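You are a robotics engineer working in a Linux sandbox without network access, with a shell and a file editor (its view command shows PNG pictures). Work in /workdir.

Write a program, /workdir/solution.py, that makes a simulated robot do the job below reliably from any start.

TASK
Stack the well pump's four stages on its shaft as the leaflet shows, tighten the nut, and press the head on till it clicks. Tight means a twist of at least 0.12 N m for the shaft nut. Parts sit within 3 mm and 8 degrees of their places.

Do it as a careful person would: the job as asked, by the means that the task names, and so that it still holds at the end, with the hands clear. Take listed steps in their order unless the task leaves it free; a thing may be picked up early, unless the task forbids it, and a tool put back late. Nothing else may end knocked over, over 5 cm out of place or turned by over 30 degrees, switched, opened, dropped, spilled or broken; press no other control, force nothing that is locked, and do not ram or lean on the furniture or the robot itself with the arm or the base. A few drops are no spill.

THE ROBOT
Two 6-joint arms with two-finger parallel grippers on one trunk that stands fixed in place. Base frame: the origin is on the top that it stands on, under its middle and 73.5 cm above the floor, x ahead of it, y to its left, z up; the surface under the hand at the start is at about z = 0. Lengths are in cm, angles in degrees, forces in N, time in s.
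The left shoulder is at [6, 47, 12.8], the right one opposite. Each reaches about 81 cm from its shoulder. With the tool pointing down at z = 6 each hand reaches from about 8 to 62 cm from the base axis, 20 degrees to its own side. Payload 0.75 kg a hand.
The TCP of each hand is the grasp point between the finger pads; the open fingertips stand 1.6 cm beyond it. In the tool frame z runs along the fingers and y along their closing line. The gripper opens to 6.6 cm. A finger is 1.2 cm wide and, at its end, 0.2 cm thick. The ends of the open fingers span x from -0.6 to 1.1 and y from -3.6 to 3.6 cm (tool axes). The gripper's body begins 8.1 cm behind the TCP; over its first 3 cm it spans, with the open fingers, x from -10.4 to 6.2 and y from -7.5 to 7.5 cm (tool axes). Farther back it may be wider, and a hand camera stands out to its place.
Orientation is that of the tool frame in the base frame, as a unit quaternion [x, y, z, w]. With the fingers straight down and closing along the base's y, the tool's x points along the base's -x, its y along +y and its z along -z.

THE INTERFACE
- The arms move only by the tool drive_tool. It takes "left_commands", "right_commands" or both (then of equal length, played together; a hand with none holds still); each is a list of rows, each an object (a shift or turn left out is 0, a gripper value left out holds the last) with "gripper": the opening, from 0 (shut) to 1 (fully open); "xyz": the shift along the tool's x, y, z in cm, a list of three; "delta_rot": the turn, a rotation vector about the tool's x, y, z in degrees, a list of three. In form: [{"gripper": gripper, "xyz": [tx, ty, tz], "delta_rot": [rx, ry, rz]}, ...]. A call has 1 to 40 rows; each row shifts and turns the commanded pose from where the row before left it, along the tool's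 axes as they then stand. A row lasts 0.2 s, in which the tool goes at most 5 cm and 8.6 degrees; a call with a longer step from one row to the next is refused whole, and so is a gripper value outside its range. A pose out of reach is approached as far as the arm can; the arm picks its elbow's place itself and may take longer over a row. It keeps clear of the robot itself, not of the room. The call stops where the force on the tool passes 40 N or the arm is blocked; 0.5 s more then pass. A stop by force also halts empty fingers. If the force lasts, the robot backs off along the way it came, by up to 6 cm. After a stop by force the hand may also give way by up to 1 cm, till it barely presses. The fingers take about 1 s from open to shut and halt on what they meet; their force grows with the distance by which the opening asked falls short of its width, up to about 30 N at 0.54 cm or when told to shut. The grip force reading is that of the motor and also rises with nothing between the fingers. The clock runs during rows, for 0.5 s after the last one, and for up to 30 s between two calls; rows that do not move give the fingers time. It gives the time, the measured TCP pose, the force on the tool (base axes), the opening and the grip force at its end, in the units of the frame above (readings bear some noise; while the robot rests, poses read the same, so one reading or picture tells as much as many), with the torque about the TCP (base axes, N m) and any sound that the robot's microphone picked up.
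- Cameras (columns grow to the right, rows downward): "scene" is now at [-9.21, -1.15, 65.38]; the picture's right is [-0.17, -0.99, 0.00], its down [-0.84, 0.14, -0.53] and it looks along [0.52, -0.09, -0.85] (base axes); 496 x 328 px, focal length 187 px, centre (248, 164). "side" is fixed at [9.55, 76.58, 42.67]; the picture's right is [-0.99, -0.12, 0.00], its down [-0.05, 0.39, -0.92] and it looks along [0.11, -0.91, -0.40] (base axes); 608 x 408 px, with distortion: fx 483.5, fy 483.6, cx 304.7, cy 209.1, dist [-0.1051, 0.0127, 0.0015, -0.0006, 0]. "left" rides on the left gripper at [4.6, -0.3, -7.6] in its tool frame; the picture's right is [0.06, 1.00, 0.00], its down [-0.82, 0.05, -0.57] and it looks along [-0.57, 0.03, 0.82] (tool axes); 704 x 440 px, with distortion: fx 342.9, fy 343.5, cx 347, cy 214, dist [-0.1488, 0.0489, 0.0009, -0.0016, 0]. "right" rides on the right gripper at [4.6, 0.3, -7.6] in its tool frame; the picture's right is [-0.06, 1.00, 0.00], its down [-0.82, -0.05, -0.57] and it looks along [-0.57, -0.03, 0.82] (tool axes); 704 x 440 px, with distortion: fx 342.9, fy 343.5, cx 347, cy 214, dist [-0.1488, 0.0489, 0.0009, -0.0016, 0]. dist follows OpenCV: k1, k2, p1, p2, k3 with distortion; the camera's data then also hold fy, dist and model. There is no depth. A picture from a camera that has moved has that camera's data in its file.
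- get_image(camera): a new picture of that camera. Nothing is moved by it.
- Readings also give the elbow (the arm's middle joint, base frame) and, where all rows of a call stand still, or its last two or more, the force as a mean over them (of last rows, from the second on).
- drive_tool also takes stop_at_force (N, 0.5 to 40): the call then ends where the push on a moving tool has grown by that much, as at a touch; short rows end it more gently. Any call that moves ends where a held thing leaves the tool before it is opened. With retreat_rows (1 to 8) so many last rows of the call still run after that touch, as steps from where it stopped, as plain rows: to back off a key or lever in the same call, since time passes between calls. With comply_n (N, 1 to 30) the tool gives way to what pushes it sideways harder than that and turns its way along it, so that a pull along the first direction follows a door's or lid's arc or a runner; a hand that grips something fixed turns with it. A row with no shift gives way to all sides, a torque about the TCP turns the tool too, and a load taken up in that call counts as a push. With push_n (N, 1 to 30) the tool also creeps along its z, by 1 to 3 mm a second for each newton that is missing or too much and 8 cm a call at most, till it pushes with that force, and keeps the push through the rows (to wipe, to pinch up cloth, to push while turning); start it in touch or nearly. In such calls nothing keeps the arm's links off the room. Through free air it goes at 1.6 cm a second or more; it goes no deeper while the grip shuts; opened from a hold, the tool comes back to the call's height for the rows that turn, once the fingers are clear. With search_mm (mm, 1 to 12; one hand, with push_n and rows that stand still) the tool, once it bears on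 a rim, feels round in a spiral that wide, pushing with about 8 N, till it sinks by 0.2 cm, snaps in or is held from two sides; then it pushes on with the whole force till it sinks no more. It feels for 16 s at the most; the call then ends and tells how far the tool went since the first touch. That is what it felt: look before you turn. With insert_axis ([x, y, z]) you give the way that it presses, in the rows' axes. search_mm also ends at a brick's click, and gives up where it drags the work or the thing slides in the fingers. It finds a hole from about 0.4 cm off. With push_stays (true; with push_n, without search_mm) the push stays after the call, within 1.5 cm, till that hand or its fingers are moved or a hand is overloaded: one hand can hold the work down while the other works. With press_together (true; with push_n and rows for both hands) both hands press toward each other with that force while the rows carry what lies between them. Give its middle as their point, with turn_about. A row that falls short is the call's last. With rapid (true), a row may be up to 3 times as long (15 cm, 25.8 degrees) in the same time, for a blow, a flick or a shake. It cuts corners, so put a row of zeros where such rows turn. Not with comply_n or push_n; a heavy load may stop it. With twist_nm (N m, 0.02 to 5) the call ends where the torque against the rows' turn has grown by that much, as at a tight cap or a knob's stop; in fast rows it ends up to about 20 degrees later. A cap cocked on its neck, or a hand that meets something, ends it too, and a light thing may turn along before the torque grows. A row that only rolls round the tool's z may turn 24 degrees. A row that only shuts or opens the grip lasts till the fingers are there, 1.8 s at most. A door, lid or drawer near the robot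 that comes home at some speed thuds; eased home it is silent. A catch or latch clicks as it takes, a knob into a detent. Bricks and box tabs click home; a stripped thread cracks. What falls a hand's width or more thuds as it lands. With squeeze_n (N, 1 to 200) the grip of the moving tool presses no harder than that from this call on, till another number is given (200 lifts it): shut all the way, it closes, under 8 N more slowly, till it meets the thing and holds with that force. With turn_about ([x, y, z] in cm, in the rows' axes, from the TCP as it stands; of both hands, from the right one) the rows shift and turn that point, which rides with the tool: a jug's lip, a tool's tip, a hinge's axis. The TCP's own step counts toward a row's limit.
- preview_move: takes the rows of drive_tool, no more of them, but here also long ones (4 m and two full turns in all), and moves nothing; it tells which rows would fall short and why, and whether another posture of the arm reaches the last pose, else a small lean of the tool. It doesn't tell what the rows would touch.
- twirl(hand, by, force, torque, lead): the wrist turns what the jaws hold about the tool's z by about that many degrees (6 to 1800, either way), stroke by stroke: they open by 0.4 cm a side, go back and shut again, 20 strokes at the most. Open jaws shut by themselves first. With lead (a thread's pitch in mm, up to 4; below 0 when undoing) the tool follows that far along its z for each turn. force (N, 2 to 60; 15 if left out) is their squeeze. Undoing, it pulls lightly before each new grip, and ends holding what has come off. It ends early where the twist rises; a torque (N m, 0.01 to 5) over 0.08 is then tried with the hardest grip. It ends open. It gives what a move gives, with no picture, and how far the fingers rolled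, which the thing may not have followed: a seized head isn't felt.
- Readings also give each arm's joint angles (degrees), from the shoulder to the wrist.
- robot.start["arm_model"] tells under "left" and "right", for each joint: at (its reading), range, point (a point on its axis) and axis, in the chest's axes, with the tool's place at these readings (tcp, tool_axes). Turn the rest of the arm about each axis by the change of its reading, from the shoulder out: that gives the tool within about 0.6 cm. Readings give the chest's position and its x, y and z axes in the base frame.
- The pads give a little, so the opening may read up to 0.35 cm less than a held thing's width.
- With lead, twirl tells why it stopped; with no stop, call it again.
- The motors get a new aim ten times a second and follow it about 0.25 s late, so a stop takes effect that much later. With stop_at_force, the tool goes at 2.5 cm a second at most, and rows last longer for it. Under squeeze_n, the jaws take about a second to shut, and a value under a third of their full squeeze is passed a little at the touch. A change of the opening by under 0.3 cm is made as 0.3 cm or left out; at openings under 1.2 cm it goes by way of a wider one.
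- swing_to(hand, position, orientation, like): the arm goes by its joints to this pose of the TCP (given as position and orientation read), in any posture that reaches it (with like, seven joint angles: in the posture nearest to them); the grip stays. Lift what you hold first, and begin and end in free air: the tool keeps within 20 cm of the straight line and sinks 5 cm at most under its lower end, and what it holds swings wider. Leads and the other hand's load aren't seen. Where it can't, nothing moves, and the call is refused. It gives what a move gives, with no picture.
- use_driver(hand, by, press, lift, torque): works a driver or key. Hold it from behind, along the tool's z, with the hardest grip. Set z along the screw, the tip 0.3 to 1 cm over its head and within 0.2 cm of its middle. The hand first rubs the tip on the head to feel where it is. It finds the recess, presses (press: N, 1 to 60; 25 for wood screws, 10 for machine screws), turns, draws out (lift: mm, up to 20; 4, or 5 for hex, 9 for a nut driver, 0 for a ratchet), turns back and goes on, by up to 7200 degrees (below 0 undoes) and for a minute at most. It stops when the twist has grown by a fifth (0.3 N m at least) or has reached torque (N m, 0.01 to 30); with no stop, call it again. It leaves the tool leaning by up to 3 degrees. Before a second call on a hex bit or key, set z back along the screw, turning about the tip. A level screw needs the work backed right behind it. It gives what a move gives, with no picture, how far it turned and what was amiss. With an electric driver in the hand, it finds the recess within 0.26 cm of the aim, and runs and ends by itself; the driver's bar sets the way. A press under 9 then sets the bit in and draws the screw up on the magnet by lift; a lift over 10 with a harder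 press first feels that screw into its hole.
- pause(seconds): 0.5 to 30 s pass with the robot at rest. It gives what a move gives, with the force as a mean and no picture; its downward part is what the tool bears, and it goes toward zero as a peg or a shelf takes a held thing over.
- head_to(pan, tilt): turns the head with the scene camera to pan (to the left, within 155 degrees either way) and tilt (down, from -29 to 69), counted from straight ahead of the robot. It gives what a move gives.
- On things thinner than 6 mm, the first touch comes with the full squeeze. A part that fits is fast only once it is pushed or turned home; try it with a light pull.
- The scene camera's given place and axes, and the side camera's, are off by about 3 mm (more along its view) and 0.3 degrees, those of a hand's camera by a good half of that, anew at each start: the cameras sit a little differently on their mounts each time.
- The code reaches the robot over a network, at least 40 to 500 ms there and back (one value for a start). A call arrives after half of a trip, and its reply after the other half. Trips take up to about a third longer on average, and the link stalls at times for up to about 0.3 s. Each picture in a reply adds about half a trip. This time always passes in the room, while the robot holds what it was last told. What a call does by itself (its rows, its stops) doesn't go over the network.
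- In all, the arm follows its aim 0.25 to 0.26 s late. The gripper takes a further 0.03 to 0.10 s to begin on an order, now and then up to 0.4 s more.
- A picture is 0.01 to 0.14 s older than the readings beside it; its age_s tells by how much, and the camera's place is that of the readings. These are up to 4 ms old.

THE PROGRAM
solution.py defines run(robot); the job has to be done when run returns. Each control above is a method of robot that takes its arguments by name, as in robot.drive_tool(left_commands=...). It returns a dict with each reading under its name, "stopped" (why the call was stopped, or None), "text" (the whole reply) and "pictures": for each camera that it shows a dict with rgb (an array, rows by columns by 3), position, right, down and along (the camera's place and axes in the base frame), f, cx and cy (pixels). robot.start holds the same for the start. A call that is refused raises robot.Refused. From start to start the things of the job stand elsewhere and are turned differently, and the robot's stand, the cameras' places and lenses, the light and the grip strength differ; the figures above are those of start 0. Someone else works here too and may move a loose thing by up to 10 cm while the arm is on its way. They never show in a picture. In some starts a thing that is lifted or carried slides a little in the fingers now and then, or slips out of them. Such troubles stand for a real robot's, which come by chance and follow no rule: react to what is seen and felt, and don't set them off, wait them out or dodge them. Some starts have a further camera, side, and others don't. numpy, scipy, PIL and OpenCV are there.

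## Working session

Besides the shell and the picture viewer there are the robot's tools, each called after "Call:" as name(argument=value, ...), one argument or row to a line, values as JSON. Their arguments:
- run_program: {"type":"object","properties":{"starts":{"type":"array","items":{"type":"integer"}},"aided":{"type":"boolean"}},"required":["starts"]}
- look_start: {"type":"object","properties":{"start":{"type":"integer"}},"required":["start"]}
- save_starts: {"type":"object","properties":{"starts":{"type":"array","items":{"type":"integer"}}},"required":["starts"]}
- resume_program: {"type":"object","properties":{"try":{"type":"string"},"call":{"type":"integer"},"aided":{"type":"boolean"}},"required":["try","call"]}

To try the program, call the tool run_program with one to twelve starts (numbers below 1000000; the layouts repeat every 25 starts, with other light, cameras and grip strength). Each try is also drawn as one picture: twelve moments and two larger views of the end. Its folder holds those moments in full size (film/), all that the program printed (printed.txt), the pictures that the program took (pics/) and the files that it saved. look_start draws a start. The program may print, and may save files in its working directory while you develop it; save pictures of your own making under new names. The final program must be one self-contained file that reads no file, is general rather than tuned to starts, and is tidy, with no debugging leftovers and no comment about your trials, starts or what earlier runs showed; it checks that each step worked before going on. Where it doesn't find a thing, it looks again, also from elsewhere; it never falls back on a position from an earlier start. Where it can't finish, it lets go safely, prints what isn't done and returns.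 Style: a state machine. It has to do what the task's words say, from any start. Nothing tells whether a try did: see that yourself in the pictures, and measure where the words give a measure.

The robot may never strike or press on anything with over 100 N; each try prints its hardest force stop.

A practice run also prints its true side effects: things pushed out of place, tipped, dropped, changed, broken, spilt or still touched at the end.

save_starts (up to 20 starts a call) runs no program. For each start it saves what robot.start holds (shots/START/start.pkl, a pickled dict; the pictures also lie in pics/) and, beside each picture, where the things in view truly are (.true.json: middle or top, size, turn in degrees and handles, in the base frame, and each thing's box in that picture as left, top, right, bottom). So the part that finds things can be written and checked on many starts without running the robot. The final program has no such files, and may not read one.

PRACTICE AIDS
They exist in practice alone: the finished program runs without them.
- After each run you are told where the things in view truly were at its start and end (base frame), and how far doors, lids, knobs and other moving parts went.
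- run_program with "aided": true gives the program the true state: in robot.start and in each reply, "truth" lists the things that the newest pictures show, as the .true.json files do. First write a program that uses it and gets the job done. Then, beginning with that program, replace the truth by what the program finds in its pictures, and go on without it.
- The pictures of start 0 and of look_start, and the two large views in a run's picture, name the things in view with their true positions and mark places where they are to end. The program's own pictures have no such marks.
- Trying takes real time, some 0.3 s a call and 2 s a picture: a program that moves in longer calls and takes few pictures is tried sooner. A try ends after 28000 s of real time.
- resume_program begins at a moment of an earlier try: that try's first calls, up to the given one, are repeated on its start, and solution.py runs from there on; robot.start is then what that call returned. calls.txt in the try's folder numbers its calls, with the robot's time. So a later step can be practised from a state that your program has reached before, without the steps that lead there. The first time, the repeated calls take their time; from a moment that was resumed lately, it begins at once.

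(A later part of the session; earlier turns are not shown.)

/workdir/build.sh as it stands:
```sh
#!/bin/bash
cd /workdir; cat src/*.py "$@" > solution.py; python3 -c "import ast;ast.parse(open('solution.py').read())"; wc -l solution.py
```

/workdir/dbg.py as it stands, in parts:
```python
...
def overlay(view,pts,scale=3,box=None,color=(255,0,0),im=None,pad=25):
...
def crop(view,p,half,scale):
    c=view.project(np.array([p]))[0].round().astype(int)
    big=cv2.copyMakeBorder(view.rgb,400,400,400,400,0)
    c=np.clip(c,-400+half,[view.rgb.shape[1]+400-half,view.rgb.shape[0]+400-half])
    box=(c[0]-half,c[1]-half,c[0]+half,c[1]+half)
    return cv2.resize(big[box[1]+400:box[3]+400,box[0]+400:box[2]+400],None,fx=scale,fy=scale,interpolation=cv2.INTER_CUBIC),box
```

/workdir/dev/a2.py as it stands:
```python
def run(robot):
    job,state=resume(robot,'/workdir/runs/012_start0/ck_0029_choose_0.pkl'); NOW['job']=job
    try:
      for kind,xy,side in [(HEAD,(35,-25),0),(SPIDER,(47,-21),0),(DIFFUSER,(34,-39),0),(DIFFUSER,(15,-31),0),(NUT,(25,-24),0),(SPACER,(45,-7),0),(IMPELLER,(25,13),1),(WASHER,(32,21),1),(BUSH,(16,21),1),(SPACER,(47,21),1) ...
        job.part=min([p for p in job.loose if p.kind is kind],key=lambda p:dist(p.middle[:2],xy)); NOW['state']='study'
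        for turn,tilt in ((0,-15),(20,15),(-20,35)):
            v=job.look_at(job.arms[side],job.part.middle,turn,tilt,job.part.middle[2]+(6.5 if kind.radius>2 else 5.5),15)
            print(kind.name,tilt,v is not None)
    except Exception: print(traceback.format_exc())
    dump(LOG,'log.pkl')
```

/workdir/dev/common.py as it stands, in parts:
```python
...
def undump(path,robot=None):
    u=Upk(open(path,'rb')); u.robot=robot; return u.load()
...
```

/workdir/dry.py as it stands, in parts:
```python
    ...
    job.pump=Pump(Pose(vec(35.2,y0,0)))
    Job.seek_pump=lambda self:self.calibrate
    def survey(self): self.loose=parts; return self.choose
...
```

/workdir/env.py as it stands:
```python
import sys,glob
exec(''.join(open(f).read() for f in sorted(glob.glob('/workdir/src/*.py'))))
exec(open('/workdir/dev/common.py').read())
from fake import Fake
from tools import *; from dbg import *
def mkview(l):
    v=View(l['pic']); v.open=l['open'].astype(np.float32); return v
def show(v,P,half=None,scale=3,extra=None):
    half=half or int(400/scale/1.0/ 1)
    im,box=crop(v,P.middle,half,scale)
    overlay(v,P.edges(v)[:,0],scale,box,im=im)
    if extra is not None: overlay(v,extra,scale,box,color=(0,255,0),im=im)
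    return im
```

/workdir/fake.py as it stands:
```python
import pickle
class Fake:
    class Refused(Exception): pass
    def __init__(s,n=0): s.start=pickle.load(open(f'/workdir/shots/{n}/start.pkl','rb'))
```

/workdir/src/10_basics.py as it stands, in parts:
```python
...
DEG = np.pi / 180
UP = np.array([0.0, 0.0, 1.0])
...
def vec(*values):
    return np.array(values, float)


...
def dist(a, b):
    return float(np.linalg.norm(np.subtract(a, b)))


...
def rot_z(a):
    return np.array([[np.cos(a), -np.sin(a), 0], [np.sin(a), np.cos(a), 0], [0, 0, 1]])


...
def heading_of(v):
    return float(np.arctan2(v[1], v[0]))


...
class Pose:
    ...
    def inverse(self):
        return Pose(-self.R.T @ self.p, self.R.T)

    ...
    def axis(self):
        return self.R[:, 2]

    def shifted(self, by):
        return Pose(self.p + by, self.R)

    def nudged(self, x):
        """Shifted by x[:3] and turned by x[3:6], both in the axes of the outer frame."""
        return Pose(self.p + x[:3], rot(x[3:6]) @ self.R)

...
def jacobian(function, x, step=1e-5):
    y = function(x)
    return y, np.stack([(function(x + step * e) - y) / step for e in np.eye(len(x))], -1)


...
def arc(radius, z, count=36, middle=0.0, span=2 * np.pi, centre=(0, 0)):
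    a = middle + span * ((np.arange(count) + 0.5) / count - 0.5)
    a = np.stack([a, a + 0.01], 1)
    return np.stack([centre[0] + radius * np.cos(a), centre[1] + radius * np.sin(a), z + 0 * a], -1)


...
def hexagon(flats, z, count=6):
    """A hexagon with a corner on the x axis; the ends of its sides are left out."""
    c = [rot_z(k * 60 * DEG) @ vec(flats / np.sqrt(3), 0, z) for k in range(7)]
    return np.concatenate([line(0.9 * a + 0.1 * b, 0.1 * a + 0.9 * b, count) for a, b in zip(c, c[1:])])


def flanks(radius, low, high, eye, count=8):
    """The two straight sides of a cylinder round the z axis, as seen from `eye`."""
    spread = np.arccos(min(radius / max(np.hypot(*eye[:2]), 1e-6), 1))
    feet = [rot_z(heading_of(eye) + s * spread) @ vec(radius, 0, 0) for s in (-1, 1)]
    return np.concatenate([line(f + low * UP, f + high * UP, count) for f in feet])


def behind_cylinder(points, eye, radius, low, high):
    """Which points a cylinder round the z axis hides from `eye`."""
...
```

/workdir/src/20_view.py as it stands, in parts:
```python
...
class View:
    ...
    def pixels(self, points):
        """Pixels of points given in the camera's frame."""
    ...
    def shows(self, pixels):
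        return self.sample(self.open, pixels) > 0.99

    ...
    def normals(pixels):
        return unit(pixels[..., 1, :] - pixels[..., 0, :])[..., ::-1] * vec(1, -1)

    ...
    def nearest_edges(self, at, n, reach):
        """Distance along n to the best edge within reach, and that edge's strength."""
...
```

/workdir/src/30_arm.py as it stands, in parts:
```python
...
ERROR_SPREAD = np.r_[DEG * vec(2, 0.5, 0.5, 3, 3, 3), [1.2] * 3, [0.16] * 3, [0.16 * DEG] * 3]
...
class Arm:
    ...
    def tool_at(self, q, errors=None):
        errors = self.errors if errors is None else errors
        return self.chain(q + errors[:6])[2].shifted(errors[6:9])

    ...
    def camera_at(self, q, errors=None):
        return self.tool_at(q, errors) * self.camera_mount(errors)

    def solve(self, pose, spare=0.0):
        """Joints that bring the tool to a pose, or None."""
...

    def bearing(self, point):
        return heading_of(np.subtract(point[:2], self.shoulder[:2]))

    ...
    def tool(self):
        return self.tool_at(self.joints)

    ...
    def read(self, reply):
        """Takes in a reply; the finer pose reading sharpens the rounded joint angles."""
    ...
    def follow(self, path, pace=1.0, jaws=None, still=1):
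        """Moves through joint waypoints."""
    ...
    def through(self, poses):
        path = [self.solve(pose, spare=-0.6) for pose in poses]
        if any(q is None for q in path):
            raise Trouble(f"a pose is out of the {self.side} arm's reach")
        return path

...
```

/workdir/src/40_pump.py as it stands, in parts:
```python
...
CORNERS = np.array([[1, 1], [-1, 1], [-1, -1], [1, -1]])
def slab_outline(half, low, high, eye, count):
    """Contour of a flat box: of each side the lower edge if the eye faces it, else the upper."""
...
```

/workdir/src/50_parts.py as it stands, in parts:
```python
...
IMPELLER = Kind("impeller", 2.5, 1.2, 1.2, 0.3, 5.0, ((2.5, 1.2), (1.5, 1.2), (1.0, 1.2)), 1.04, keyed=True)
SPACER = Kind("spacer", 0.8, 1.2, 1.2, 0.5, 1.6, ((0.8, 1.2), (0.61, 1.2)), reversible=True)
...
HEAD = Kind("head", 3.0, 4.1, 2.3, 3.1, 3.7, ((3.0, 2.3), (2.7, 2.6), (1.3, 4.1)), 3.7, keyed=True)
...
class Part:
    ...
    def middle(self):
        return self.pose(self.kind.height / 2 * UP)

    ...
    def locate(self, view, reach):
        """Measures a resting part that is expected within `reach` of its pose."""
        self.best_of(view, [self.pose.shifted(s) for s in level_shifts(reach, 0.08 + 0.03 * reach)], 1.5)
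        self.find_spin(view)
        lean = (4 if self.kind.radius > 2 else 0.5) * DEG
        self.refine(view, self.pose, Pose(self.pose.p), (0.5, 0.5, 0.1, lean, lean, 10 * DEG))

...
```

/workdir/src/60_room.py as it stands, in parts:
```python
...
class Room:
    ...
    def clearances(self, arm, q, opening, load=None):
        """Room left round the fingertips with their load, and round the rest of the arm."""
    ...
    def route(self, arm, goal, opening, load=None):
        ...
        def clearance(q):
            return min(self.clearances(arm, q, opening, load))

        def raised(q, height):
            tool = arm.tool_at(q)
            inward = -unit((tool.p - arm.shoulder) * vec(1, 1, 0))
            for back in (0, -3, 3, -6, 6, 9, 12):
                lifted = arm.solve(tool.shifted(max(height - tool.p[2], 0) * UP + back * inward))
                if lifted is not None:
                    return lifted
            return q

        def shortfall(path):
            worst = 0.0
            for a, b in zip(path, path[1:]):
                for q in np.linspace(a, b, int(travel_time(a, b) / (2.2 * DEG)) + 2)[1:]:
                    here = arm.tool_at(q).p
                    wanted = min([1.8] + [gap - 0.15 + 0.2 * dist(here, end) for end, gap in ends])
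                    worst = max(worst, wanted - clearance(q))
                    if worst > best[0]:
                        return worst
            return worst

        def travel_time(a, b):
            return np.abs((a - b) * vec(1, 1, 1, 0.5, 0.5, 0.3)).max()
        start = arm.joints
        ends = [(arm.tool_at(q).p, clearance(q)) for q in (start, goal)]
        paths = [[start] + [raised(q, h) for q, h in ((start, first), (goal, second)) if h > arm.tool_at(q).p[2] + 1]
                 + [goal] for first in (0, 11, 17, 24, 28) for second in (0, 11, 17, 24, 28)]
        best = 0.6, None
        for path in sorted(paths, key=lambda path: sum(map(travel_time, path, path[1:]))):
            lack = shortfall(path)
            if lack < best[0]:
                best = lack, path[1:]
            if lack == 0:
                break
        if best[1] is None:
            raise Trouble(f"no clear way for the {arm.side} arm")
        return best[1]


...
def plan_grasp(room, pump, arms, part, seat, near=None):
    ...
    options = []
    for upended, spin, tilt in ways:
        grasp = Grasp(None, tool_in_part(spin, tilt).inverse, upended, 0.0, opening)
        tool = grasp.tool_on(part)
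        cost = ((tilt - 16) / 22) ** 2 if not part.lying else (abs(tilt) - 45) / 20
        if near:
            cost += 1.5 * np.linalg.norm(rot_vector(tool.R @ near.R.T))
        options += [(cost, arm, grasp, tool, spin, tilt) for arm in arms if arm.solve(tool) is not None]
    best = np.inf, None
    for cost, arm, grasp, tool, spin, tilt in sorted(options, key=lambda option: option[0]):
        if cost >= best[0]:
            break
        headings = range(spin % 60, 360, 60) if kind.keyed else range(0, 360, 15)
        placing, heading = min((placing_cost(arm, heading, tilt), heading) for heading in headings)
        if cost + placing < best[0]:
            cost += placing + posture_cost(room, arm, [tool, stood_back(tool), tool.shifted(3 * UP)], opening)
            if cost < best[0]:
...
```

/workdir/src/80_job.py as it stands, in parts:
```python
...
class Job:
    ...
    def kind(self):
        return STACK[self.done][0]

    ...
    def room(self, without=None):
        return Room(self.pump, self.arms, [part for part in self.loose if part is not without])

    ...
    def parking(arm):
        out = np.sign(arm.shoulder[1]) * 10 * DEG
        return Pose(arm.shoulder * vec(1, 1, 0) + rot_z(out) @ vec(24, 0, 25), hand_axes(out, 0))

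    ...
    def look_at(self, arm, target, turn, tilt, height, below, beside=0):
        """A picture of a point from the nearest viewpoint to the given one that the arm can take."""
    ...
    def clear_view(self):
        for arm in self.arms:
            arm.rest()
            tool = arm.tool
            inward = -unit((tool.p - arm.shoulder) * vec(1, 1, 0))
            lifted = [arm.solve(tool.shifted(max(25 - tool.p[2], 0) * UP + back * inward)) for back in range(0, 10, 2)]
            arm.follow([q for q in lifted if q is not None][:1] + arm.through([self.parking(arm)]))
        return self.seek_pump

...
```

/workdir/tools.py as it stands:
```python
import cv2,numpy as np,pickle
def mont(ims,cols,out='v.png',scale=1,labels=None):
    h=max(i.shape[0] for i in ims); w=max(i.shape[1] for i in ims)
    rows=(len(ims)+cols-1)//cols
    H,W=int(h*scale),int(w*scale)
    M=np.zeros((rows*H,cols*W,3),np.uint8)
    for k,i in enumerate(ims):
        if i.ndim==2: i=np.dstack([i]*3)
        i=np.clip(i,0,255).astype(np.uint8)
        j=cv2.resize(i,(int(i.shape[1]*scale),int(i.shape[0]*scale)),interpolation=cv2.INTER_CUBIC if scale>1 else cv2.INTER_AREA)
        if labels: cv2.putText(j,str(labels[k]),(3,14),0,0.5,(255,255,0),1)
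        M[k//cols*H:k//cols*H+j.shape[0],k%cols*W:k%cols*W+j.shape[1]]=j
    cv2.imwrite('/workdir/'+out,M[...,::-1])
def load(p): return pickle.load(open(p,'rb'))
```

Call:
resume_program(
  try="012_start0",
  call=29,
  aided=true,
)

```text
start 0: the program ran to its end; ended at 109 s after 31 calls; force stops 0; side effects: none; picture: runs/013_start0/film.png
truly, at the start (base frame, cm): stage impeller middle [25.2, 4.0, 2.4], turned -90.0 degrees; steel spacer middle [46.8, -2.2, 1.8], turned -55.0 degrees; stage diffuser middle [15.7, -31.3, 2.0], turned 87.0 degrees; stage impeller middle [25.2, 13.2, 2.4], turned -78.0 degrees; steel spacer middle [45.4, 10.1, 1.8], turned -84.0 degrees; stage diffuser middle [20.9, -15.3, 2.6], turned -47.0 degrees; stage impeller middle [34.4, 4.0, 2.4], turned -66.0 degrees; steel spacer middle [44.7, -7.5, 1.8], turned 57.0 degrees; stage diffuser middle [34.5, -38.9, 2.6], turned -98.0 degrees; stage impeller middle [34.4, 13.2, 2.4], turned -54.0 degrees; steel spacer middle [47.7, 21.4, 1.8], turned 51.0 degrees; stage diffuser middle [46.6, -43.0, 2.6], turned 53.0 degrees; bronze bush middle [15.8, 21.6, 0.8], turned -61.0 degrees; bearing spider middle [47.1, -21.1, 2.5], turned -9.0 degrees; shaft washer middle [32.2, 21.5, 2.1], turned -90.0 degrees; shaft nut middle [24.9, -24.2, 2.0], turned -24.0 degrees
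truly, at the end (base frame, cm): stage impeller middle [25.2, 4.0, 2.4], turned -90.0 degrees; steel spacer middle [46.8, -2.2, 1.8], turned -55.0 degrees; stage diffuser middle [15.7, -31.3, 2.0], turned 87.0 degrees; stage impeller middle [25.2, 13.2, 2.4], turned -78.0 degrees; steel spacer middle [45.4, 10.1, 1.8], turned -84.0 degrees; stage diffuser middle [20.9, -15.3, 2.6], turned -47.0 degrees; stage impeller middle [34.4, 4.0, 2.4], turned -66.0 degrees; steel spacer middle [44.7, -7.5, 1.8], turned 57.0 degrees; stage diffuser middle [34.5, -38.9, 2.6], turned -98.0 degrees; stage impeller middle [34.4, 13.2, 2.4], turned -54.0 degrees; steel spacer middle [47.7, 21.4, 1.8], turned 51.0 degrees; stage diffuser middle [46.6, -43.0, 2.6], turned 53.0 degrees; bronze bush middle [15.8, 21.6, 0.8], turned -61.0 degrees; bearing spider middle [47.1, -21.1, 2.5], turned -9.0 degrees; shaft washer middle [32.2, 21.5, 2.1], turned -90.0 degrees; shaft nut middle [24.9, -24.2, 2.0], turned -24.0 degrees
head -15 True
head 15 True
head 35 True
spider -15 True
spider 15 True
spider 35 True
diffuser -15 True
diffuser 15 True
diffuser 35 True
diffuser -15 True
diffuser 15 True
diffuser 35 False
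nut -15 True
nut 15 True
nut 35 True
spacer -15 True
Traceback (most recent call last):
  File "solution.py", line 1256, in run
    v=job.look_at(job.arms[side],job.part.middle,turn,tilt,job.part.middle[2]+(6.5 if kind.radius>2 else 5.5),15)
  File "solution.py", line 1027, in look_at
    self.go(arm, goal, JAW)
    ~~~~~~~^^^^^^^^^^^^^^^^
  File "solution.py", line 1005, in go
    arm.follow(self.room().route(arm, q, opening, load), 1.0 if load is None else 0.7, jaws, still=2)
               ~~~~~~~~~~~~~~~~~^^^^^^^^^^^^^^^^^^^^^^^
  File "solution.py", line 877, in route
    raise Trouble(f"no clear way for the {arm.side} arm")
<run_path>.Trouble: no clear way for the right arm
```

```bash
cd /workdir && python3 - <<'E'
exec(open('env.py').read())
job,name,n=undump('runs/012_start0/ck_0029_choose_0.pkl',Fake())
L=undump('runs/013_start0/log.pkl')
arm=job.arms[0]; room=job.room(); arm.joints=L[-1]['joints']
def go(arm,goal,*a):
    q=arm.solve(goal); print(goal.p,(q/DEG).round(),(arm.joints/DEG).round(),arm.tool.p)
    for z in np.linspace(arm.joints,q,8): print(arm.tool_at(z).p.round(1),np.round(room.clearances(arm,z,6.6),2))
    for qq in (arm.joints,q):
      for h in (3,6,9,12,15,18):
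        z=arm.solve(arm.tool_at(qq).shifted(h*UP)); print(h, None if z is None else np.round(room.clearances(arm,z,6.6),2))
    raise SystemExit
job.go=go
P=L[-1]['part']
job.look_at(arm,P.middle,20,15,P.middle[2]+5.5,15)
E
```

```text
[29.63538607 51.16755626 25.        ] [ 10. -24. 109.   1.  91.   1.] [-64.  26.  50.   1.  85.   0.] [30.76059367 -0.10495846 24.77483856]
[30.8 -0.1 24.8] [4.86 2.  ]
[36.7  8.  26.1] [4.86 2.  ]
[40.3 16.8 27. ] [4.86 2.  ]
[41.7 25.6 27.5] [4.86 2.  ]
[41.  33.9 27.5] [4.86 2.  ]
[38.4 41.1 27.1] [4.86 2.  ]
[34.5 47.  26.3] [4.86 2.  ]
[29.6 51.2 25. ] [4.86 2.  ]
3 [4.86 2.  ]
6 None
9 None
12 None
15 None
18 None
3 [4.86 2.  ]
6 [4.86 2.  ]
9 [4.86 2.  ]
12 [4.86 2.  ]
15 [4.86 2.  ]
18 None
```

```bash
cd /workdir && python3 - <<'E'
exec(open('env.py').read())
job,name,n=undump('runs/012_start0/ck_0029_choose_0.pkl',Fake())
L=undump('runs/013_start0/log.pkl')
arm=job.arms[0]; room=job.room(); arm.joints=L[-1]['joints']
def go(arm,goal,*a):
    q=arm.solve(goal); print(goal.p,(q/DEG).round(),(arm.joints/DEG).round(),arm.tool.p)
    for z in np.linspace(arm.joints,q,8): print(arm.tool_at(z).p.round(1),np.round(room.clearances(arm,z,6.6),2))
    for qq in (arm.joints,q):
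      for h in (3,6,9,12,15,18):
        z=arm.solve(arm.tool_at(qq).shifted(h*UP)); print(h, None if z is None else np.round(room.clearances(arm,z,6.6),2))
    raise SystemExit
job.go=go; job.make_way_for=lambda a:0
P=L[-1]['part']
job.look_at(arm,P.middle,20,15,P.middle[2]+5.5,15)
E
```

```text
[ 43.04513062 -11.92225434   7.3       ] [ 35.  17. 111.  62.  23. -83.] [45. 47. 45.  0. 87. -1.] [45.9574914  -7.2277975   7.31966541]
[46.  -7.2  7.3] [3.75 2.  ]
[44.7 -6.1  6.9] [2.9 2. ]
[43.7 -5.2  7. ] [2.26 1.36]
[42.9 -4.9  7.3] [ 2.47 -0.6 ]
[42.5 -5.2  7.7] [ 2.9  -1.24]
[42.6 -6.4  8. ] [ 3.26 -1.08]
[42.8 -8.6  7.9] [ 2.23 -1.22]
[ 43.  -11.9   7.3] [1.28 0.53]
3 [4.86 2.  ]
6 None
9 None
12 None
15 None
18 None
3 [2.6  0.55]
6 [2.6  1.14]
9 [2.6  1.88]
12 [2.78 2.  ]
15 [4.65 2.  ]
18 [4.86 2.  ]
```

```bash
cd /workdir && python3 - <<'E'
s=open('src/60_room.py').read()
a=s.index("        def raised(q, height):"); b=s.index("        def shortfall(path):")
s=s[:a]+s[b:]
s=s.replace("[[start] + [raised(q, h) for q, h in","[[start] + [arm.raised(q, h) for q, h in")
open('src/60_room.py','w').write(s)
s=open('src/30_arm.py').read()
s=s.replace('''    def bearing(self, point):''','''    def raised(self, q, height):
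        """The same posture with the tool up at a height: lifted straight, or else from the shoulder."""
        tool = self.tool_at(q)
        rise = max(height - tool.p[2], 0)
        lifted = self.solve(tool.shifted(rise * UP))
        return lifted if lifted is not None else q - vec(0, rise / dist(tool.p[:2], self.shoulder[:2]), 0, 0, 0, 0)

    def bearing(self, point):''')
open('src/30_arm.py','w').write(s)
s=open('src/80_job.py').read()
a=s.index("            tool = arm.tool\n            inward"); b=s.index("        return self.seek_pump")
s=s[:a]+"            arm.follow([arm.raised(arm.joints, 25)] + arm.through([self.parking(arm)]))\n"+s[b:]
open('src/80_job.py','w').write(s)
E
sed -i 's/for kind,xy,side in \[.*(SPACER,(45,-7),0),/for kind,xy,side in [(SPACER,(45,-7),0),/' dev/a2.py; ./build.sh dev/common.py dev/a2.py
```

```text
1254 solution.py
```

Call:
resume_program(
  try="012_start0",
  call=29,
  aided=true,
)

```text
start 0: the program ran to its end; ended at 63 s after 3 calls; force stops 0; side effects: none; picture: runs/014_start0/film.png
truly, at the start (base frame, cm): stage impeller middle [25.2, 4.0, 2.4], turned -90.0 degrees; steel spacer middle [46.8, -2.2, 1.8], turned -55.0 degrees; stage diffuser middle [15.7, -31.3, 2.0], turned 87.0 degrees; stage impeller middle [25.2, 13.2, 2.4], turned -78.0 degrees; steel spacer middle [45.4, 10.1, 1.8], turned -84.0 degrees; stage diffuser middle [20.9, -15.3, 2.6], turned -47.0 degrees; stage impeller middle [34.4, 4.0, 2.4], turned -66.0 degrees; steel spacer middle [44.7, -7.5, 1.8], turned 57.0 degrees; stage diffuser middle [34.5, -38.9, 2.6], turned -98.0 degrees; stage impeller middle [34.4, 13.2, 2.4], turned -54.0 degrees; steel spacer middle [47.7, 21.4, 1.8], turned 51.0 degrees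; stage diffuser middle [46.6, -43.0, 2.6], turned 53.0 degrees; bronze bush middle [15.8, 21.6, 0.8], turned -61.0 degrees; bearing spider middle [47.1, -21.1, 2.5], turned -9.0 degrees; shaft washer middle [32.2, 21.5, 2.1], turned -90.0 degrees; shaft nut middle [24.9, -24.2, 2.0], turned -24.0 degrees
truly, at the end (base frame, cm): stage impeller middle [25.2, 4.0, 2.4], turned -90.0 degrees; steel spacer middle [46.8, -2.2, 1.8], turned -55.0 degrees; stage diffuser middle [15.7, -31.3, 2.0], turned 87.0 degrees; stage impeller middle [25.2, 13.2, 2.4], turned -78.0 degrees; steel spacer middle [45.4, 10.1, 1.8], turned -84.0 degrees; stage diffuser middle [20.9, -15.3, 2.6], turned -47.0 degrees; stage impeller middle [34.4, 4.0, 2.4], turned -66.0 degrees; steel spacer middle [44.7, -7.5, 1.8], turned 57.0 degrees; stage diffuser middle [34.5, -38.9, 2.6], turned -98.0 degrees; stage impeller middle [34.4, 13.2, 2.4], turned -54.0 degrees; steel spacer middle [47.7, 21.4, 1.8], turned 51.0 degrees; stage diffuser middle [46.6, -43.0, 2.6], turned 53.0 degrees; bronze bush middle [15.8, 21.6, 0.8], turned -61.0 degrees; bearing spider middle [47.1, -21.1, 2.5], turned -9.0 degrees; shaft washer middle [32.2, 21.5, 2.1], turned -90.0 degrees; shaft nut middle [24.9, -24.2, 2.0], turned -24.0 degrees
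spacer -15 True
Traceback (most recent call last):
  File "solution.py", line 1251, in run
    v=job.look_at(job.arms[side],job.part.middle,turn,tilt,job.part.middle[2]+(6.5 if kind.radius>2 else 5.5),15)
  File "solution.py", line 1025, in look_at
    self.go(arm, goal, JAW)
    ~~~~~~~^^^^^^^^^^^^^^^^
  File "solution.py", line 1003, in go
    arm.follow(self.room().route(arm, q, opening, load), 1.0 if load is None else 0.7, jaws, still=2)
               ~~~~~~~~~~~~~~~~~^^^^^^^^^^^^^^^^^^^^^^^
  File "solution.py", line 875, in route
    raise Trouble(f"no clear way for the {arm.side} arm")
<run_path>.Trouble: no clear way for the right arm
```

```bash
cd /workdir && python3 - <<'E'
exec(open('env.py').read())
L=undump('runs/013_start0/log.pkl')+undump('runs/014_start0/log.pkl')[1:]
ims=[]
for l in L:
    v=mkview(l); P=l['part']
    big=P.kind.radius>2
    ims.append(show(v,P,100 if big else 40,1.6 if big else 4))
mont(ims,6)
E
```

```text
(no output)
```

View /workdir/v.png

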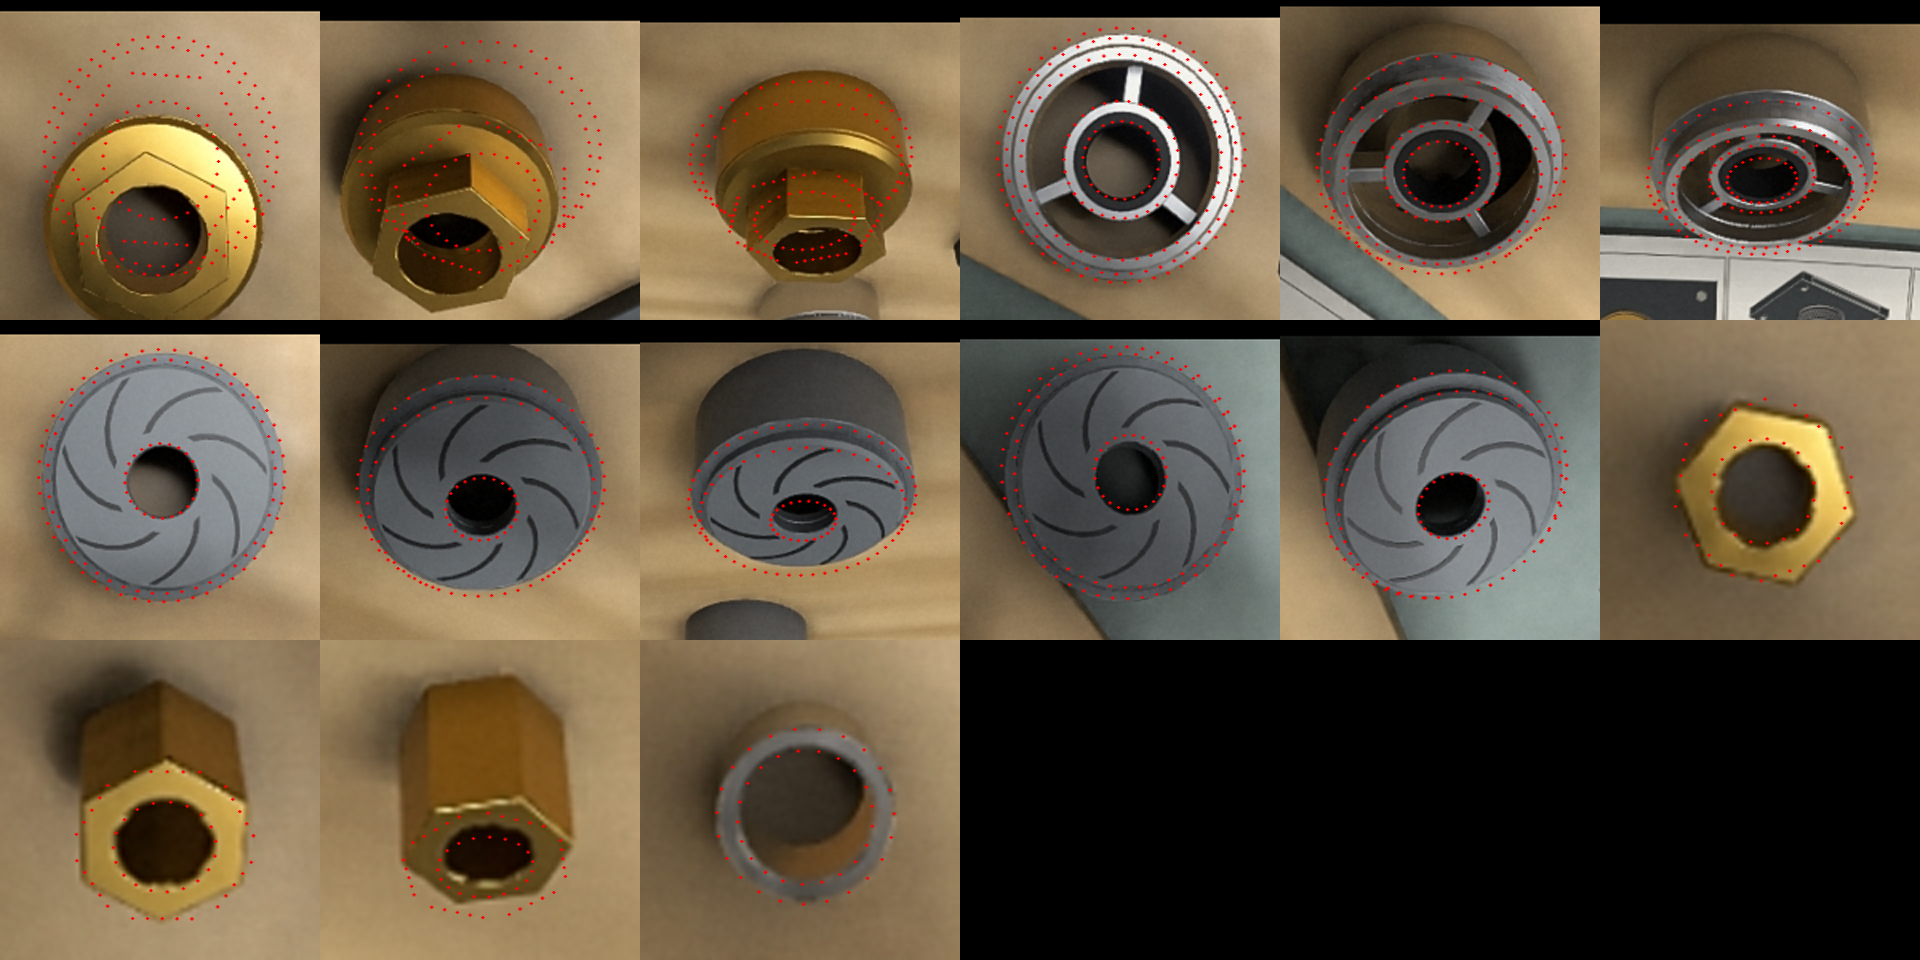

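```bash
cd /workdir && python3 - <<'E'
s=open('src/60_room.py').read()
a=s.index("        def shortfall(path):"); b=s.index("        def travel_time(a, b):")
s=s[:a]+'''        def shortfall(path):
            """By how much a way passes things closer than is comfortable."""
            worst = 0.0
            for a, b in zip(path, path[1:]):
                for q in np.linspace(a, b, int(travel_time(a, b) / (2.2 * DEG)) + 2)[1:]:
                    here, gap = arm.tool_at(q).p, clearance(q)
                    wanted = min([1.8] + [room - 0.15 + 0.2 * dist(here, end) for end, room in ends])
                    worst = max(worst, wanted - gap if gap > min(wanted, 0.2) - 0.2 else np.inf)
                    if worst >= best[0]:
                        return worst
            return worst

'''+s[b:]
s=s.replace("best = 0.6, None","best = np.inf, None").replace("            if lack == 0:","            if lack < 0.1:")
open('src/60_room.py','w').write(s)
E
./build.sh dev/common.py dev/a2.py
```

```text
1255 solution.py
```

Call:
resume_program(
  try="012_start0",
  call=29,
  aided=true,
)

```text
start 0: the program ran to its end; ended at 120 s after 32 calls; force stops 0; side effects: none; picture: runs/015_start0/film.png
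truly, at the start (base frame, cm): stage impeller middle [25.2, 4.0, 2.4], turned -90.0 degrees; steel spacer middle [46.8, -2.2, 1.8], turned -55.0 degrees; stage diffuser middle [15.7, -31.3, 2.0], turned 87.0 degrees; stage impeller middle [25.2, 13.2, 2.4], turned -78.0 degrees; steel spacer middle [45.4, 10.1, 1.8], turned -84.0 degrees; stage diffuser middle [20.9, -15.3, 2.6], turned -47.0 degrees; stage impeller middle [34.4, 4.0, 2.4], turned -66.0 degrees; steel spacer middle [44.7, -7.5, 1.8], turned 57.0 degrees; stage diffuser middle [34.5, -38.9, 2.6], turned -98.0 degrees; stage impeller middle [34.4, 13.2, 2.4], turned -54.0 degrees; steel spacer middle [47.7, 21.4, 1.8], turned 51.0 degrees; stage diffuser middle [46.6, -43.0, 2.6], turned 53.0 degrees; bronze bush middle [15.8, 21.6, 0.8], turned -61.0 degrees; bearing spider middle [47.1, -21.1, 2.5], turned -9.0 degrees; shaft washer middle [32.2, 21.5, 2.1], turned -90.0 degrees; shaft nut middle [24.9, -24.2, 2.0], turned -24.0 degrees
truly, at the end (base frame, cm): stage impeller middle [25.2, 4.0, 2.4], turned -90.0 degrees; steel spacer middle [46.8, -2.2, 1.8], turned -55.0 degrees; stage diffuser middle [15.7, -31.3, 2.0], turned 87.0 degrees; stage impeller middle [25.2, 13.2, 2.4], turned -78.0 degrees; steel spacer middle [45.4, 10.1, 1.8], turned -84.0 degrees; stage diffuser middle [20.9, -15.3, 2.6], turned -47.0 degrees; stage impeller middle [34.4, 4.0, 2.4], turned -66.0 degrees; steel spacer middle [44.7, -7.5, 1.8], turned 57.0 degrees; stage diffuser middle [34.5, -38.9, 2.6], turned -98.0 degrees; stage impeller middle [34.4, 13.2, 2.4], turned -54.0 degrees; steel spacer middle [47.7, 21.4, 1.8], turned 51.0 degrees; stage diffuser middle [46.6, -43.0, 2.6], turned 53.0 degrees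; bronze bush middle [15.8, 21.6, 0.8], turned -61.0 degrees; bearing spider middle [47.1, -21.1, 2.5], turned -9.0 degrees; shaft washer middle [32.2, 21.5, 2.1], turned -90.0 degrees; shaft nut middle [24.9, -24.2, 2.0], turned -24.0 degrees
spacer -15 True
spacer 15 True
spacer 35 True
impeller -15 True
impeller 15 True
impeller 35 True
washer -15 True
washer 15 True
washer 35 True
bush -15 True
bush 15 True
bush 35 True
spacer -15 True
spacer 15 True
spacer 35 True
```

```bash
cd /workdir && python3 - <<'E'
exec(open('env.py').read())
L=undump('runs/015_start0/log.pkl')
ims=[]
for l in L:
    v=mkview(l); P=l['part']
    big=P.kind.radius>2
    ims.append(show(v,P,80 if big else 40,2 if big else 4))
mont(ims,6)
E
```

```text
(no output)
```

View /workdir/v.png

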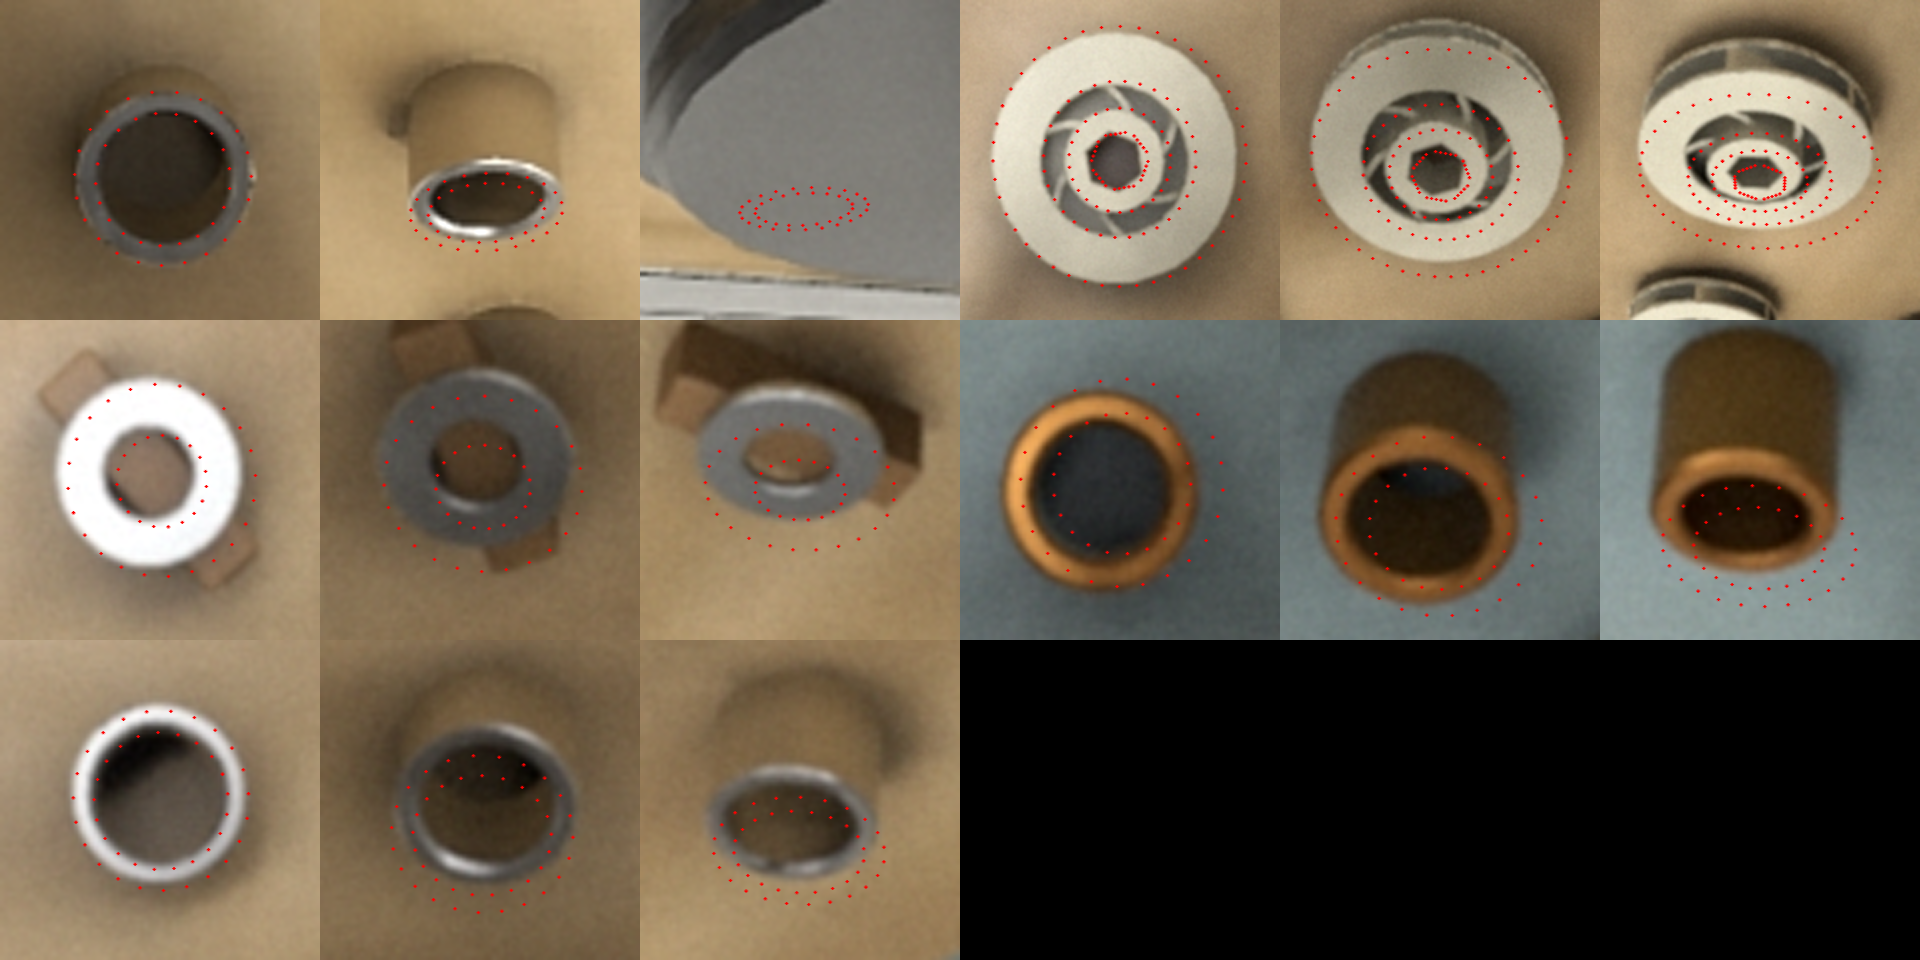

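```bash
cd /workdir && cat > ba3.py <<'E'
exec(open('env.py').read())
L=[l for l in undump('runs/012_start0/log.pkl')]+undump('runs/013_start0/log.pkl')[:15]+undump('runs/015_start0/log.pkl')
job,_,_=undump('runs/012_start0/ck_0029_choose_0.pkl',Fake())
arms={a.side:a for a in job.arms}
P0={};SG={}
def add(n,v,s): P0[n]=float(v); SG[n]=s
for s,a in arms.items():
    for i in range(15): add(f'{s}{i}',a.errors[i],ERROR_SPREAD[i])
for n,v,s in [('plx',5.5,.2),('ply',7,.2),('plz',2.09,.3),('pllow',1.2,.3),('bx',4.3,.2),('by',5.8,.2),('bz',2.52,.3),('br',.37,.05),('shr',3,.1),('shz',4.99,.3),('px',35.2,.04),('py',-10,.04),('tipz',18,.3),('tipr',.31,.03),('thr',.39,.03),('up',0,.001),('fore',0,.001),('hand',0,.001)]: add(n,v,s)
RINGS={'impeller':[(2.5,.8),(1.5,.8),(1.0,1.2)],'spacer':[(.8,1.2),(.61,1.2)],'diffuser':[(3,2.4),(2.7,2.8),(.86,2.8),(3,0)],'bush':[(.9,1.6),(.61,1.6),(.9,0)],
 'spider':[(3,2.2),(2.7,2.6),(2.35,2.6),(1.4,2.0),(1.17,2.0),(.93,2.0)],'washer':[(.9,.2),(.43,.2)],'nut':[(.46,1.6)],'head':[(3,2.3),(2.7,2.6),(1.3,4.1),(3,0)]}
HEX={'impeller':1.04,'nut':1.5,'head':3.7}
for k,rs in RINGS.items():
    H=globals()[k.upper()].height
    for i,(r,z) in enumerate(rs):
        add(f'{k}r{i}',r,.1); add(f'{k}z{i}',z,.02 if z in(0,H) and k!='head' else .02 if z==0 else .25)
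for k,af in HEX.items(): add(k+'af',af,.1)
V=[]
for l in L:
    if l['state']=='line_up': continue
    v=mkview(l); P=l['part'] if l['state']!='calibrate' else None
    if P is not None:
        if P.kind is SPACER and abs(l['tool'].axis[2])<.85 and l['side']=='right' and dist(l['tool'].p,P.middle)<9 and abs(l['tool'].axis[2])<.8: continue
        key=P.kind.name+str(P.middle[:2].round())
        if P.kind is HEAD: P=Part(HEAD,Pose(vec(35.9,-24.3,1.2)))
        if key+'x' not in P0:
            Q=Part(P.kind,P.pose); v.pose=v.pose.shifted(.2*UP)
            if P.kind is not IMPELLER: Q.locate(v,2 if P.kind is HEAD else .5)
            else: Q.pose=Q.pose*Pose(np.zeros(3),rot_z(30*DEG))
            print(key,Q.middle.round(2),Q.support)
            wide=P.kind is HEAD; lean=P.pose.axis[2]<.999
            d=Q.pose.p-P.pose.p
            add(key+'x',d[0]*wide,1 if wide else .035);add(key+'y',d[1]*wide,1 if wide else .035);add(key+'z',0,.04 if lean else .002)
            add(key+'a',heading_of((P.pose.R.T@Q.pose.R)[:,0]),.1);add(key+'rx',0,.05 if lean else 1e-4);add(key+'ry',0,.01 if lean else 1e-4)
        V.append((l,v,P,key))
    else: V.append((l,v,None,None))
names=list(P0); x=np.array([P0[n] for n in names]); x0=x.copy(); sg=np.array([SG[n] for n in names])
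for s in arms:
    for i in range(15): x0[names.index(f'{s}{i}')]=0
    x[names.index(f'{s}8')]+=.2
for n in ('plz','pllow','bz','shz','tipz'): x[names.index(n)]+=.2
def model(p,l,P,key,eye=None):
    a=arms[l['side']]; e=np.array([p[f"{l['side']}{i}"] for i in range(15)])
    cam=a.camera_at(l['joints'],e)
    if P is None:
        pose=Pose(vec(p['px'],p['py'],0)); ey=pose.inverse(eye if eye is not None else cam.p); away=heading_of(-ey)
        E=np.concatenate([slab_outline(vec(p['plx'],p['ply']),p['pllow'],p['plz'],ey,20)]+[arc(p['br'],p['bz'],8,away,4.4,vec(p['bx'],p['by'])*c) for c in CORNERS]+[arc(p['shr'],p['shz'],32,away,3.8),arc(p['tipr'],p['tipz'],14,away,2.4),flanks(p['thr'],17,17.9,ey)])
        hid=behind_cylinder(E[:,0],ey,3.3,0,6.8); hid[112:]=False; hid[:144]|=behind_cylinder(E[:144,0],ey,.9,0,18.3)
    else:
        k=P.kind.name; pose=P.pose.nudged(vec(p[key+'x'],p[key+'y'],p[key+'z'],p[key+'rx'],p[key+'ry'],0))*Pose(np.zeros(3),rot_z(p[key+'a'])); ey=pose.inverse(eye if eye is not None else cam.p)
        E=[arc(p[f'{k}r{i}'],p[f'{k}z{i}'],40) for i in range(len(RINGS[k]))]
        if k in HEX: E.append(hexagon(p[k+'af'],p[f'{k}z{2 if k!="nut" else 0}'],6))
        E=np.concatenate(E); r=np.hypot(*E[:,0,:2].T)
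        crown={'impeller':1.0,'diffuser':2.7,'spider':2.7,'head':2.0}.get(k,9)
        hid=(behind_cylinder(E[:,0],ey,crown,0,P.kind.height)&(r>crown+.15))
        hid|=(np.abs(E[:,0,2])<.1)&behind_cylinder(E[:,0],ey,r.max()-.05,.05,P.kind.wall)
    return cam,pose(E),hid
for it,reach in enumerate([7,5,4,3,2.5,2,2,1.5,1.5]):
    H=np.diag(sg**-2.); b=(x0-x)/sg**2; sup=[]
    for s,a in arms.items():
        ii=[names.index(f'{s}{i}') for i in range(9,15)]; H[np.ix_(ii,ii)]+=a.finger_fit.information; b[ii]+=a.finger_fit.information@(a.finger_fit.x-x[ii])
    for l,v,P,key in V:
        p=dict(zip(names,x)); cam,E,hid=model(p,l,P,key); px=v.pixels(cam.inverse(E)); at,n=px[:,0],v.normals(px)
        vis=v.shows(at)&~hid; gap,st=v.nearest_edges(at,n,reach)
        idx=[i for i,m in enumerate(names) if m.startswith(l['side']) or (P is not None and m.startswith(P.kind.name)) or (P is None and 30<=i<48)]
        J=np.zeros((len(at),len(idx)))
        for c,i in enumerate(idx):
            q=dict(p); q[names[i]]+=1e-5; c2,E2,_=model(q,l,P,key,cam.p); J[:,c]=((v.pixels(c2.inverse(E2[:,0]))-at)*n).sum(1)/1e-5
        w=vis*(st>.01)*st/(st+.01)/(1+(gap/(reach/3))**2)**1.5/.7**2
        # per-view slack
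        _,K=jacobian(lambda z:(v.pixels(cam.nudged(z).inverse(E[:,0]))*n).sum(1),np.zeros(6))
        W=np.diag(w); S=np.linalg.inv(K.T@W@K+np.diag(np.r_[[.02]*3,[.04*DEG]*3]**-2)); W=W-W@K@S@K.T@W
        H[np.ix_(idx,idx)]+=J.T@W@J; b[idx]+=J.T@W@gap; sup.append((np.abs(gap)<.9)[vis].mean())
    x+=np.linalg.solve(H,b); print(it,np.mean(sup).round(3))
sd=np.sqrt(np.diag(np.linalg.inv(H)))
print(np.round(sup,2))
print('; '.join(f'{n} {x[i]:.3f}±{sd[i]:.3f}' for i,n in enumerate(names) if sd[i]>.0015 and '[' not in n and not n.startswith(('left','right'))))
for s in arms: print(s,(x[[names.index(f'{s}{i}') for i in range(15)]]-arms[s].errors)/np.r_[[DEG]*6,[1]*6,[DEG]*3])
print([(n,round(x[i],2)) for i,n in enumerate(names) if '[' in n and (n[-1] in 'xya' and n[-2]!='r') and (n[-1]!='a' or n.startswith(('nut','imp','head')))])
p=dict(zip(names,x)); ims=[]
for l,v,P,key in V[12:]:
    cam,E,hid=model(p,l,P,key); v.pose=cam; big=P.kind.radius>2; sc=1.6 if big else 4
    im,box=crop(v,E[:,0].mean(0),100 if big else 40,sc); ims.append(overlay(v,E[~hid,0],sc,box,im=im))
mont(ims,6)
E
python3 ba3.py
```

```text
impeller[25. 13.] [25.2 13.2  2.4] 0.0
head[ 35. -25.] [ 36.2  -24.56   3.26] 0.5688622754491018
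spider[ 47. -21.] [ 47.13 -21.06   2.25] 0.6787564766839378
diffuser[ 34. -39.] [ 34.5  -38.85   2.53] 0.975
diffuser[ 16. -31.] [ 15.77 -31.19   1.92] 0.6666666666666666
nut[ 25. -24.] [ 24.92 -24.13   1.94] 0.673469387755102
spacer[45. -8.] [44.69 -7.48  1.84] 0.75
washer[32. 22.] [32.06 21.45  1.96] 0.9767441860465116
bush[16. 22.] [15.69 21.39  0.73] 0.4
spacer[48. 21.] [47.63 21.41  1.75] 0.6590909090909091
0 0.427
1 0.66
2 0.722
3 0.752
4 0.77
5 0.787
6 0.793
7 0.805
8 0.804
[0.97 0.86 0.9  0.92 0.86 0.92 0.91 0.65 0.82 0.51 0.92 0.93 0.93 0.81 0.88 0.87 0.94 0.94 0.91 0.99 0.84 0.69 0.79 0.82 0.93 0.92 0.79 0.84 0.95 0.54 0.99 0.66 0.79 1.   0.88 0.5  0.38 0.35 0.38
 0.99 0.59 0.7 ]
plx 5.510±0.009; ply 7.007±0.012; plz 2.276±0.039; pllow 1.361±0.033; bx 4.314±0.008; by 5.806±0.009; bz 2.730±0.034; br 0.357±0.006; shr 2.999±0.008; shz 5.182±0.035; px 35.202±0.019; py -10.008±0.018; tipz 18.160±0.028; tipr 0.332±0.017; thr 0.379±0.006; impellerr0 2.496±0.006; impellerz0 0.896±0.019; impellerr1 1.498±0.004; impellerz1 0.911±0.018; impellerr2 0.995±0.004; impellerz2 1.205±0.016; spacerr0 0.791±0.003; spacerz0 1.221±0.015; spacerr1 0.630±0.003; spacerz1 1.177±0.015; diffuserr0 2.992±0.006; diffuserz0 2.421±0.016; diffuserr1 2.694±0.006; diffuserz1 2.772±0.014; diffuserr2 0.858±0.003; diffuserz2 2.791±0.013; diffuserr3 2.977±0.011; diffuserz3 0.025±0.017; bushr0 0.772±0.006; bushz0 1.586±0.015; bushr1 0.630±0.008; bushz1 1.619±0.015; bushr2 0.954±0.014; bushz2 -0.005±0.018; spiderr0 2.966±0.007; spiderz0 2.080±0.018; spiderr1 2.681±0.007; spiderz1 2.567±0.014; spiderr2 2.302±0.006; spiderz2 2.631±0.014; spiderr3 1.437±0.005; spiderz3 2.042±0.017; spiderr4 1.208±0.004; spiderz4 2.036±0.016; spiderr5 0.942±0.004; spiderz5 2.035±0.016; washerr0 0.884±0.005; washerz0 0.202±0.015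; washerr1 0.441±0.004; washerz1 0.195±0.015; nutr0 0.449±0.004; nutz0 1.605±0.018; headr0 3.005±0.008; headz0 2.168±0.028; headr1 2.751±0.007; headz1 2.528±0.028; headr2 1.297±0.005; headz2 4.091±0.024; headr3 2.987±0.015; headz3 0.005±0.019; impelleraf 1.031±0.008; nutaf 1.418±0.009; headaf 3.627±0.013
right [ 0.01810694  0.05404193  0.11890496  0.01732365 -0.14652668 -0.01759122 -0.01157978 -0.07363506  0.33346156  0.00295107 -0.00307208 -0.0010448  -0.01764639 -0.02009047 -0.00695377]
left [-0.30483426  0.19925985 -0.23498733  0.05163092 -0.03392614 -0.23591982  0.13780447  0.26287273  0.2643849   0.00067861 -0.01317101  0.0028957  -0.06408433 -0.01359798 -0.03817692]
[('impeller[25. 13.]x', np.float64(-0.03)), ('impeller[25. 13.]y', np.float64(0.0)), ('impeller[25. 13.]a', np.float64(0.52)), ('head[ 35. -25.]x', np.float64(0.31)), ('head[ 35. -25.]y', np.float64(-0.31)), ('head[ 35. -25.]a', np.float64(-0.38)), ('spider[ 47. -21.]x', np.float64(-0.0)), ('spider[ 47. -21.]y', np.float64(-0.0)), ('diffuser[ 34. -39.]x', np.float64(-0.0)), ('diffuser[ 34. -39.]y', np.float64(-0.02)), ('diffuser[ 16. -31.]x', np.float64(0.04)), ('diffuser[ 16. -31.]y', np.float64(0.01)), ('nut[ 25. -24.]x', np.float64(-0.01)), ('nut[ 25. -24.]y', np.float64(-0.0)), ('nut[ 25. -24.]a', np.float64(-0.5)), ('spacer[45. -8.]x', np.float64(-0.01)), ('spacer[45. -8.]y', np.float64(-0.01)), ('washer[32. 22.]x', np.float64(-0.02)), ('washer[32. 22.]y', np.float64(0.01)), ('bush[16. 22.]x', np.float64(0.02)), ('bush[16. 22.]y', np.float64(0.0)), ('spacer[48. 21.]x', np.float64(0.01)), ('spacer[48. 21.]y', np.float64(0.02))]
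```

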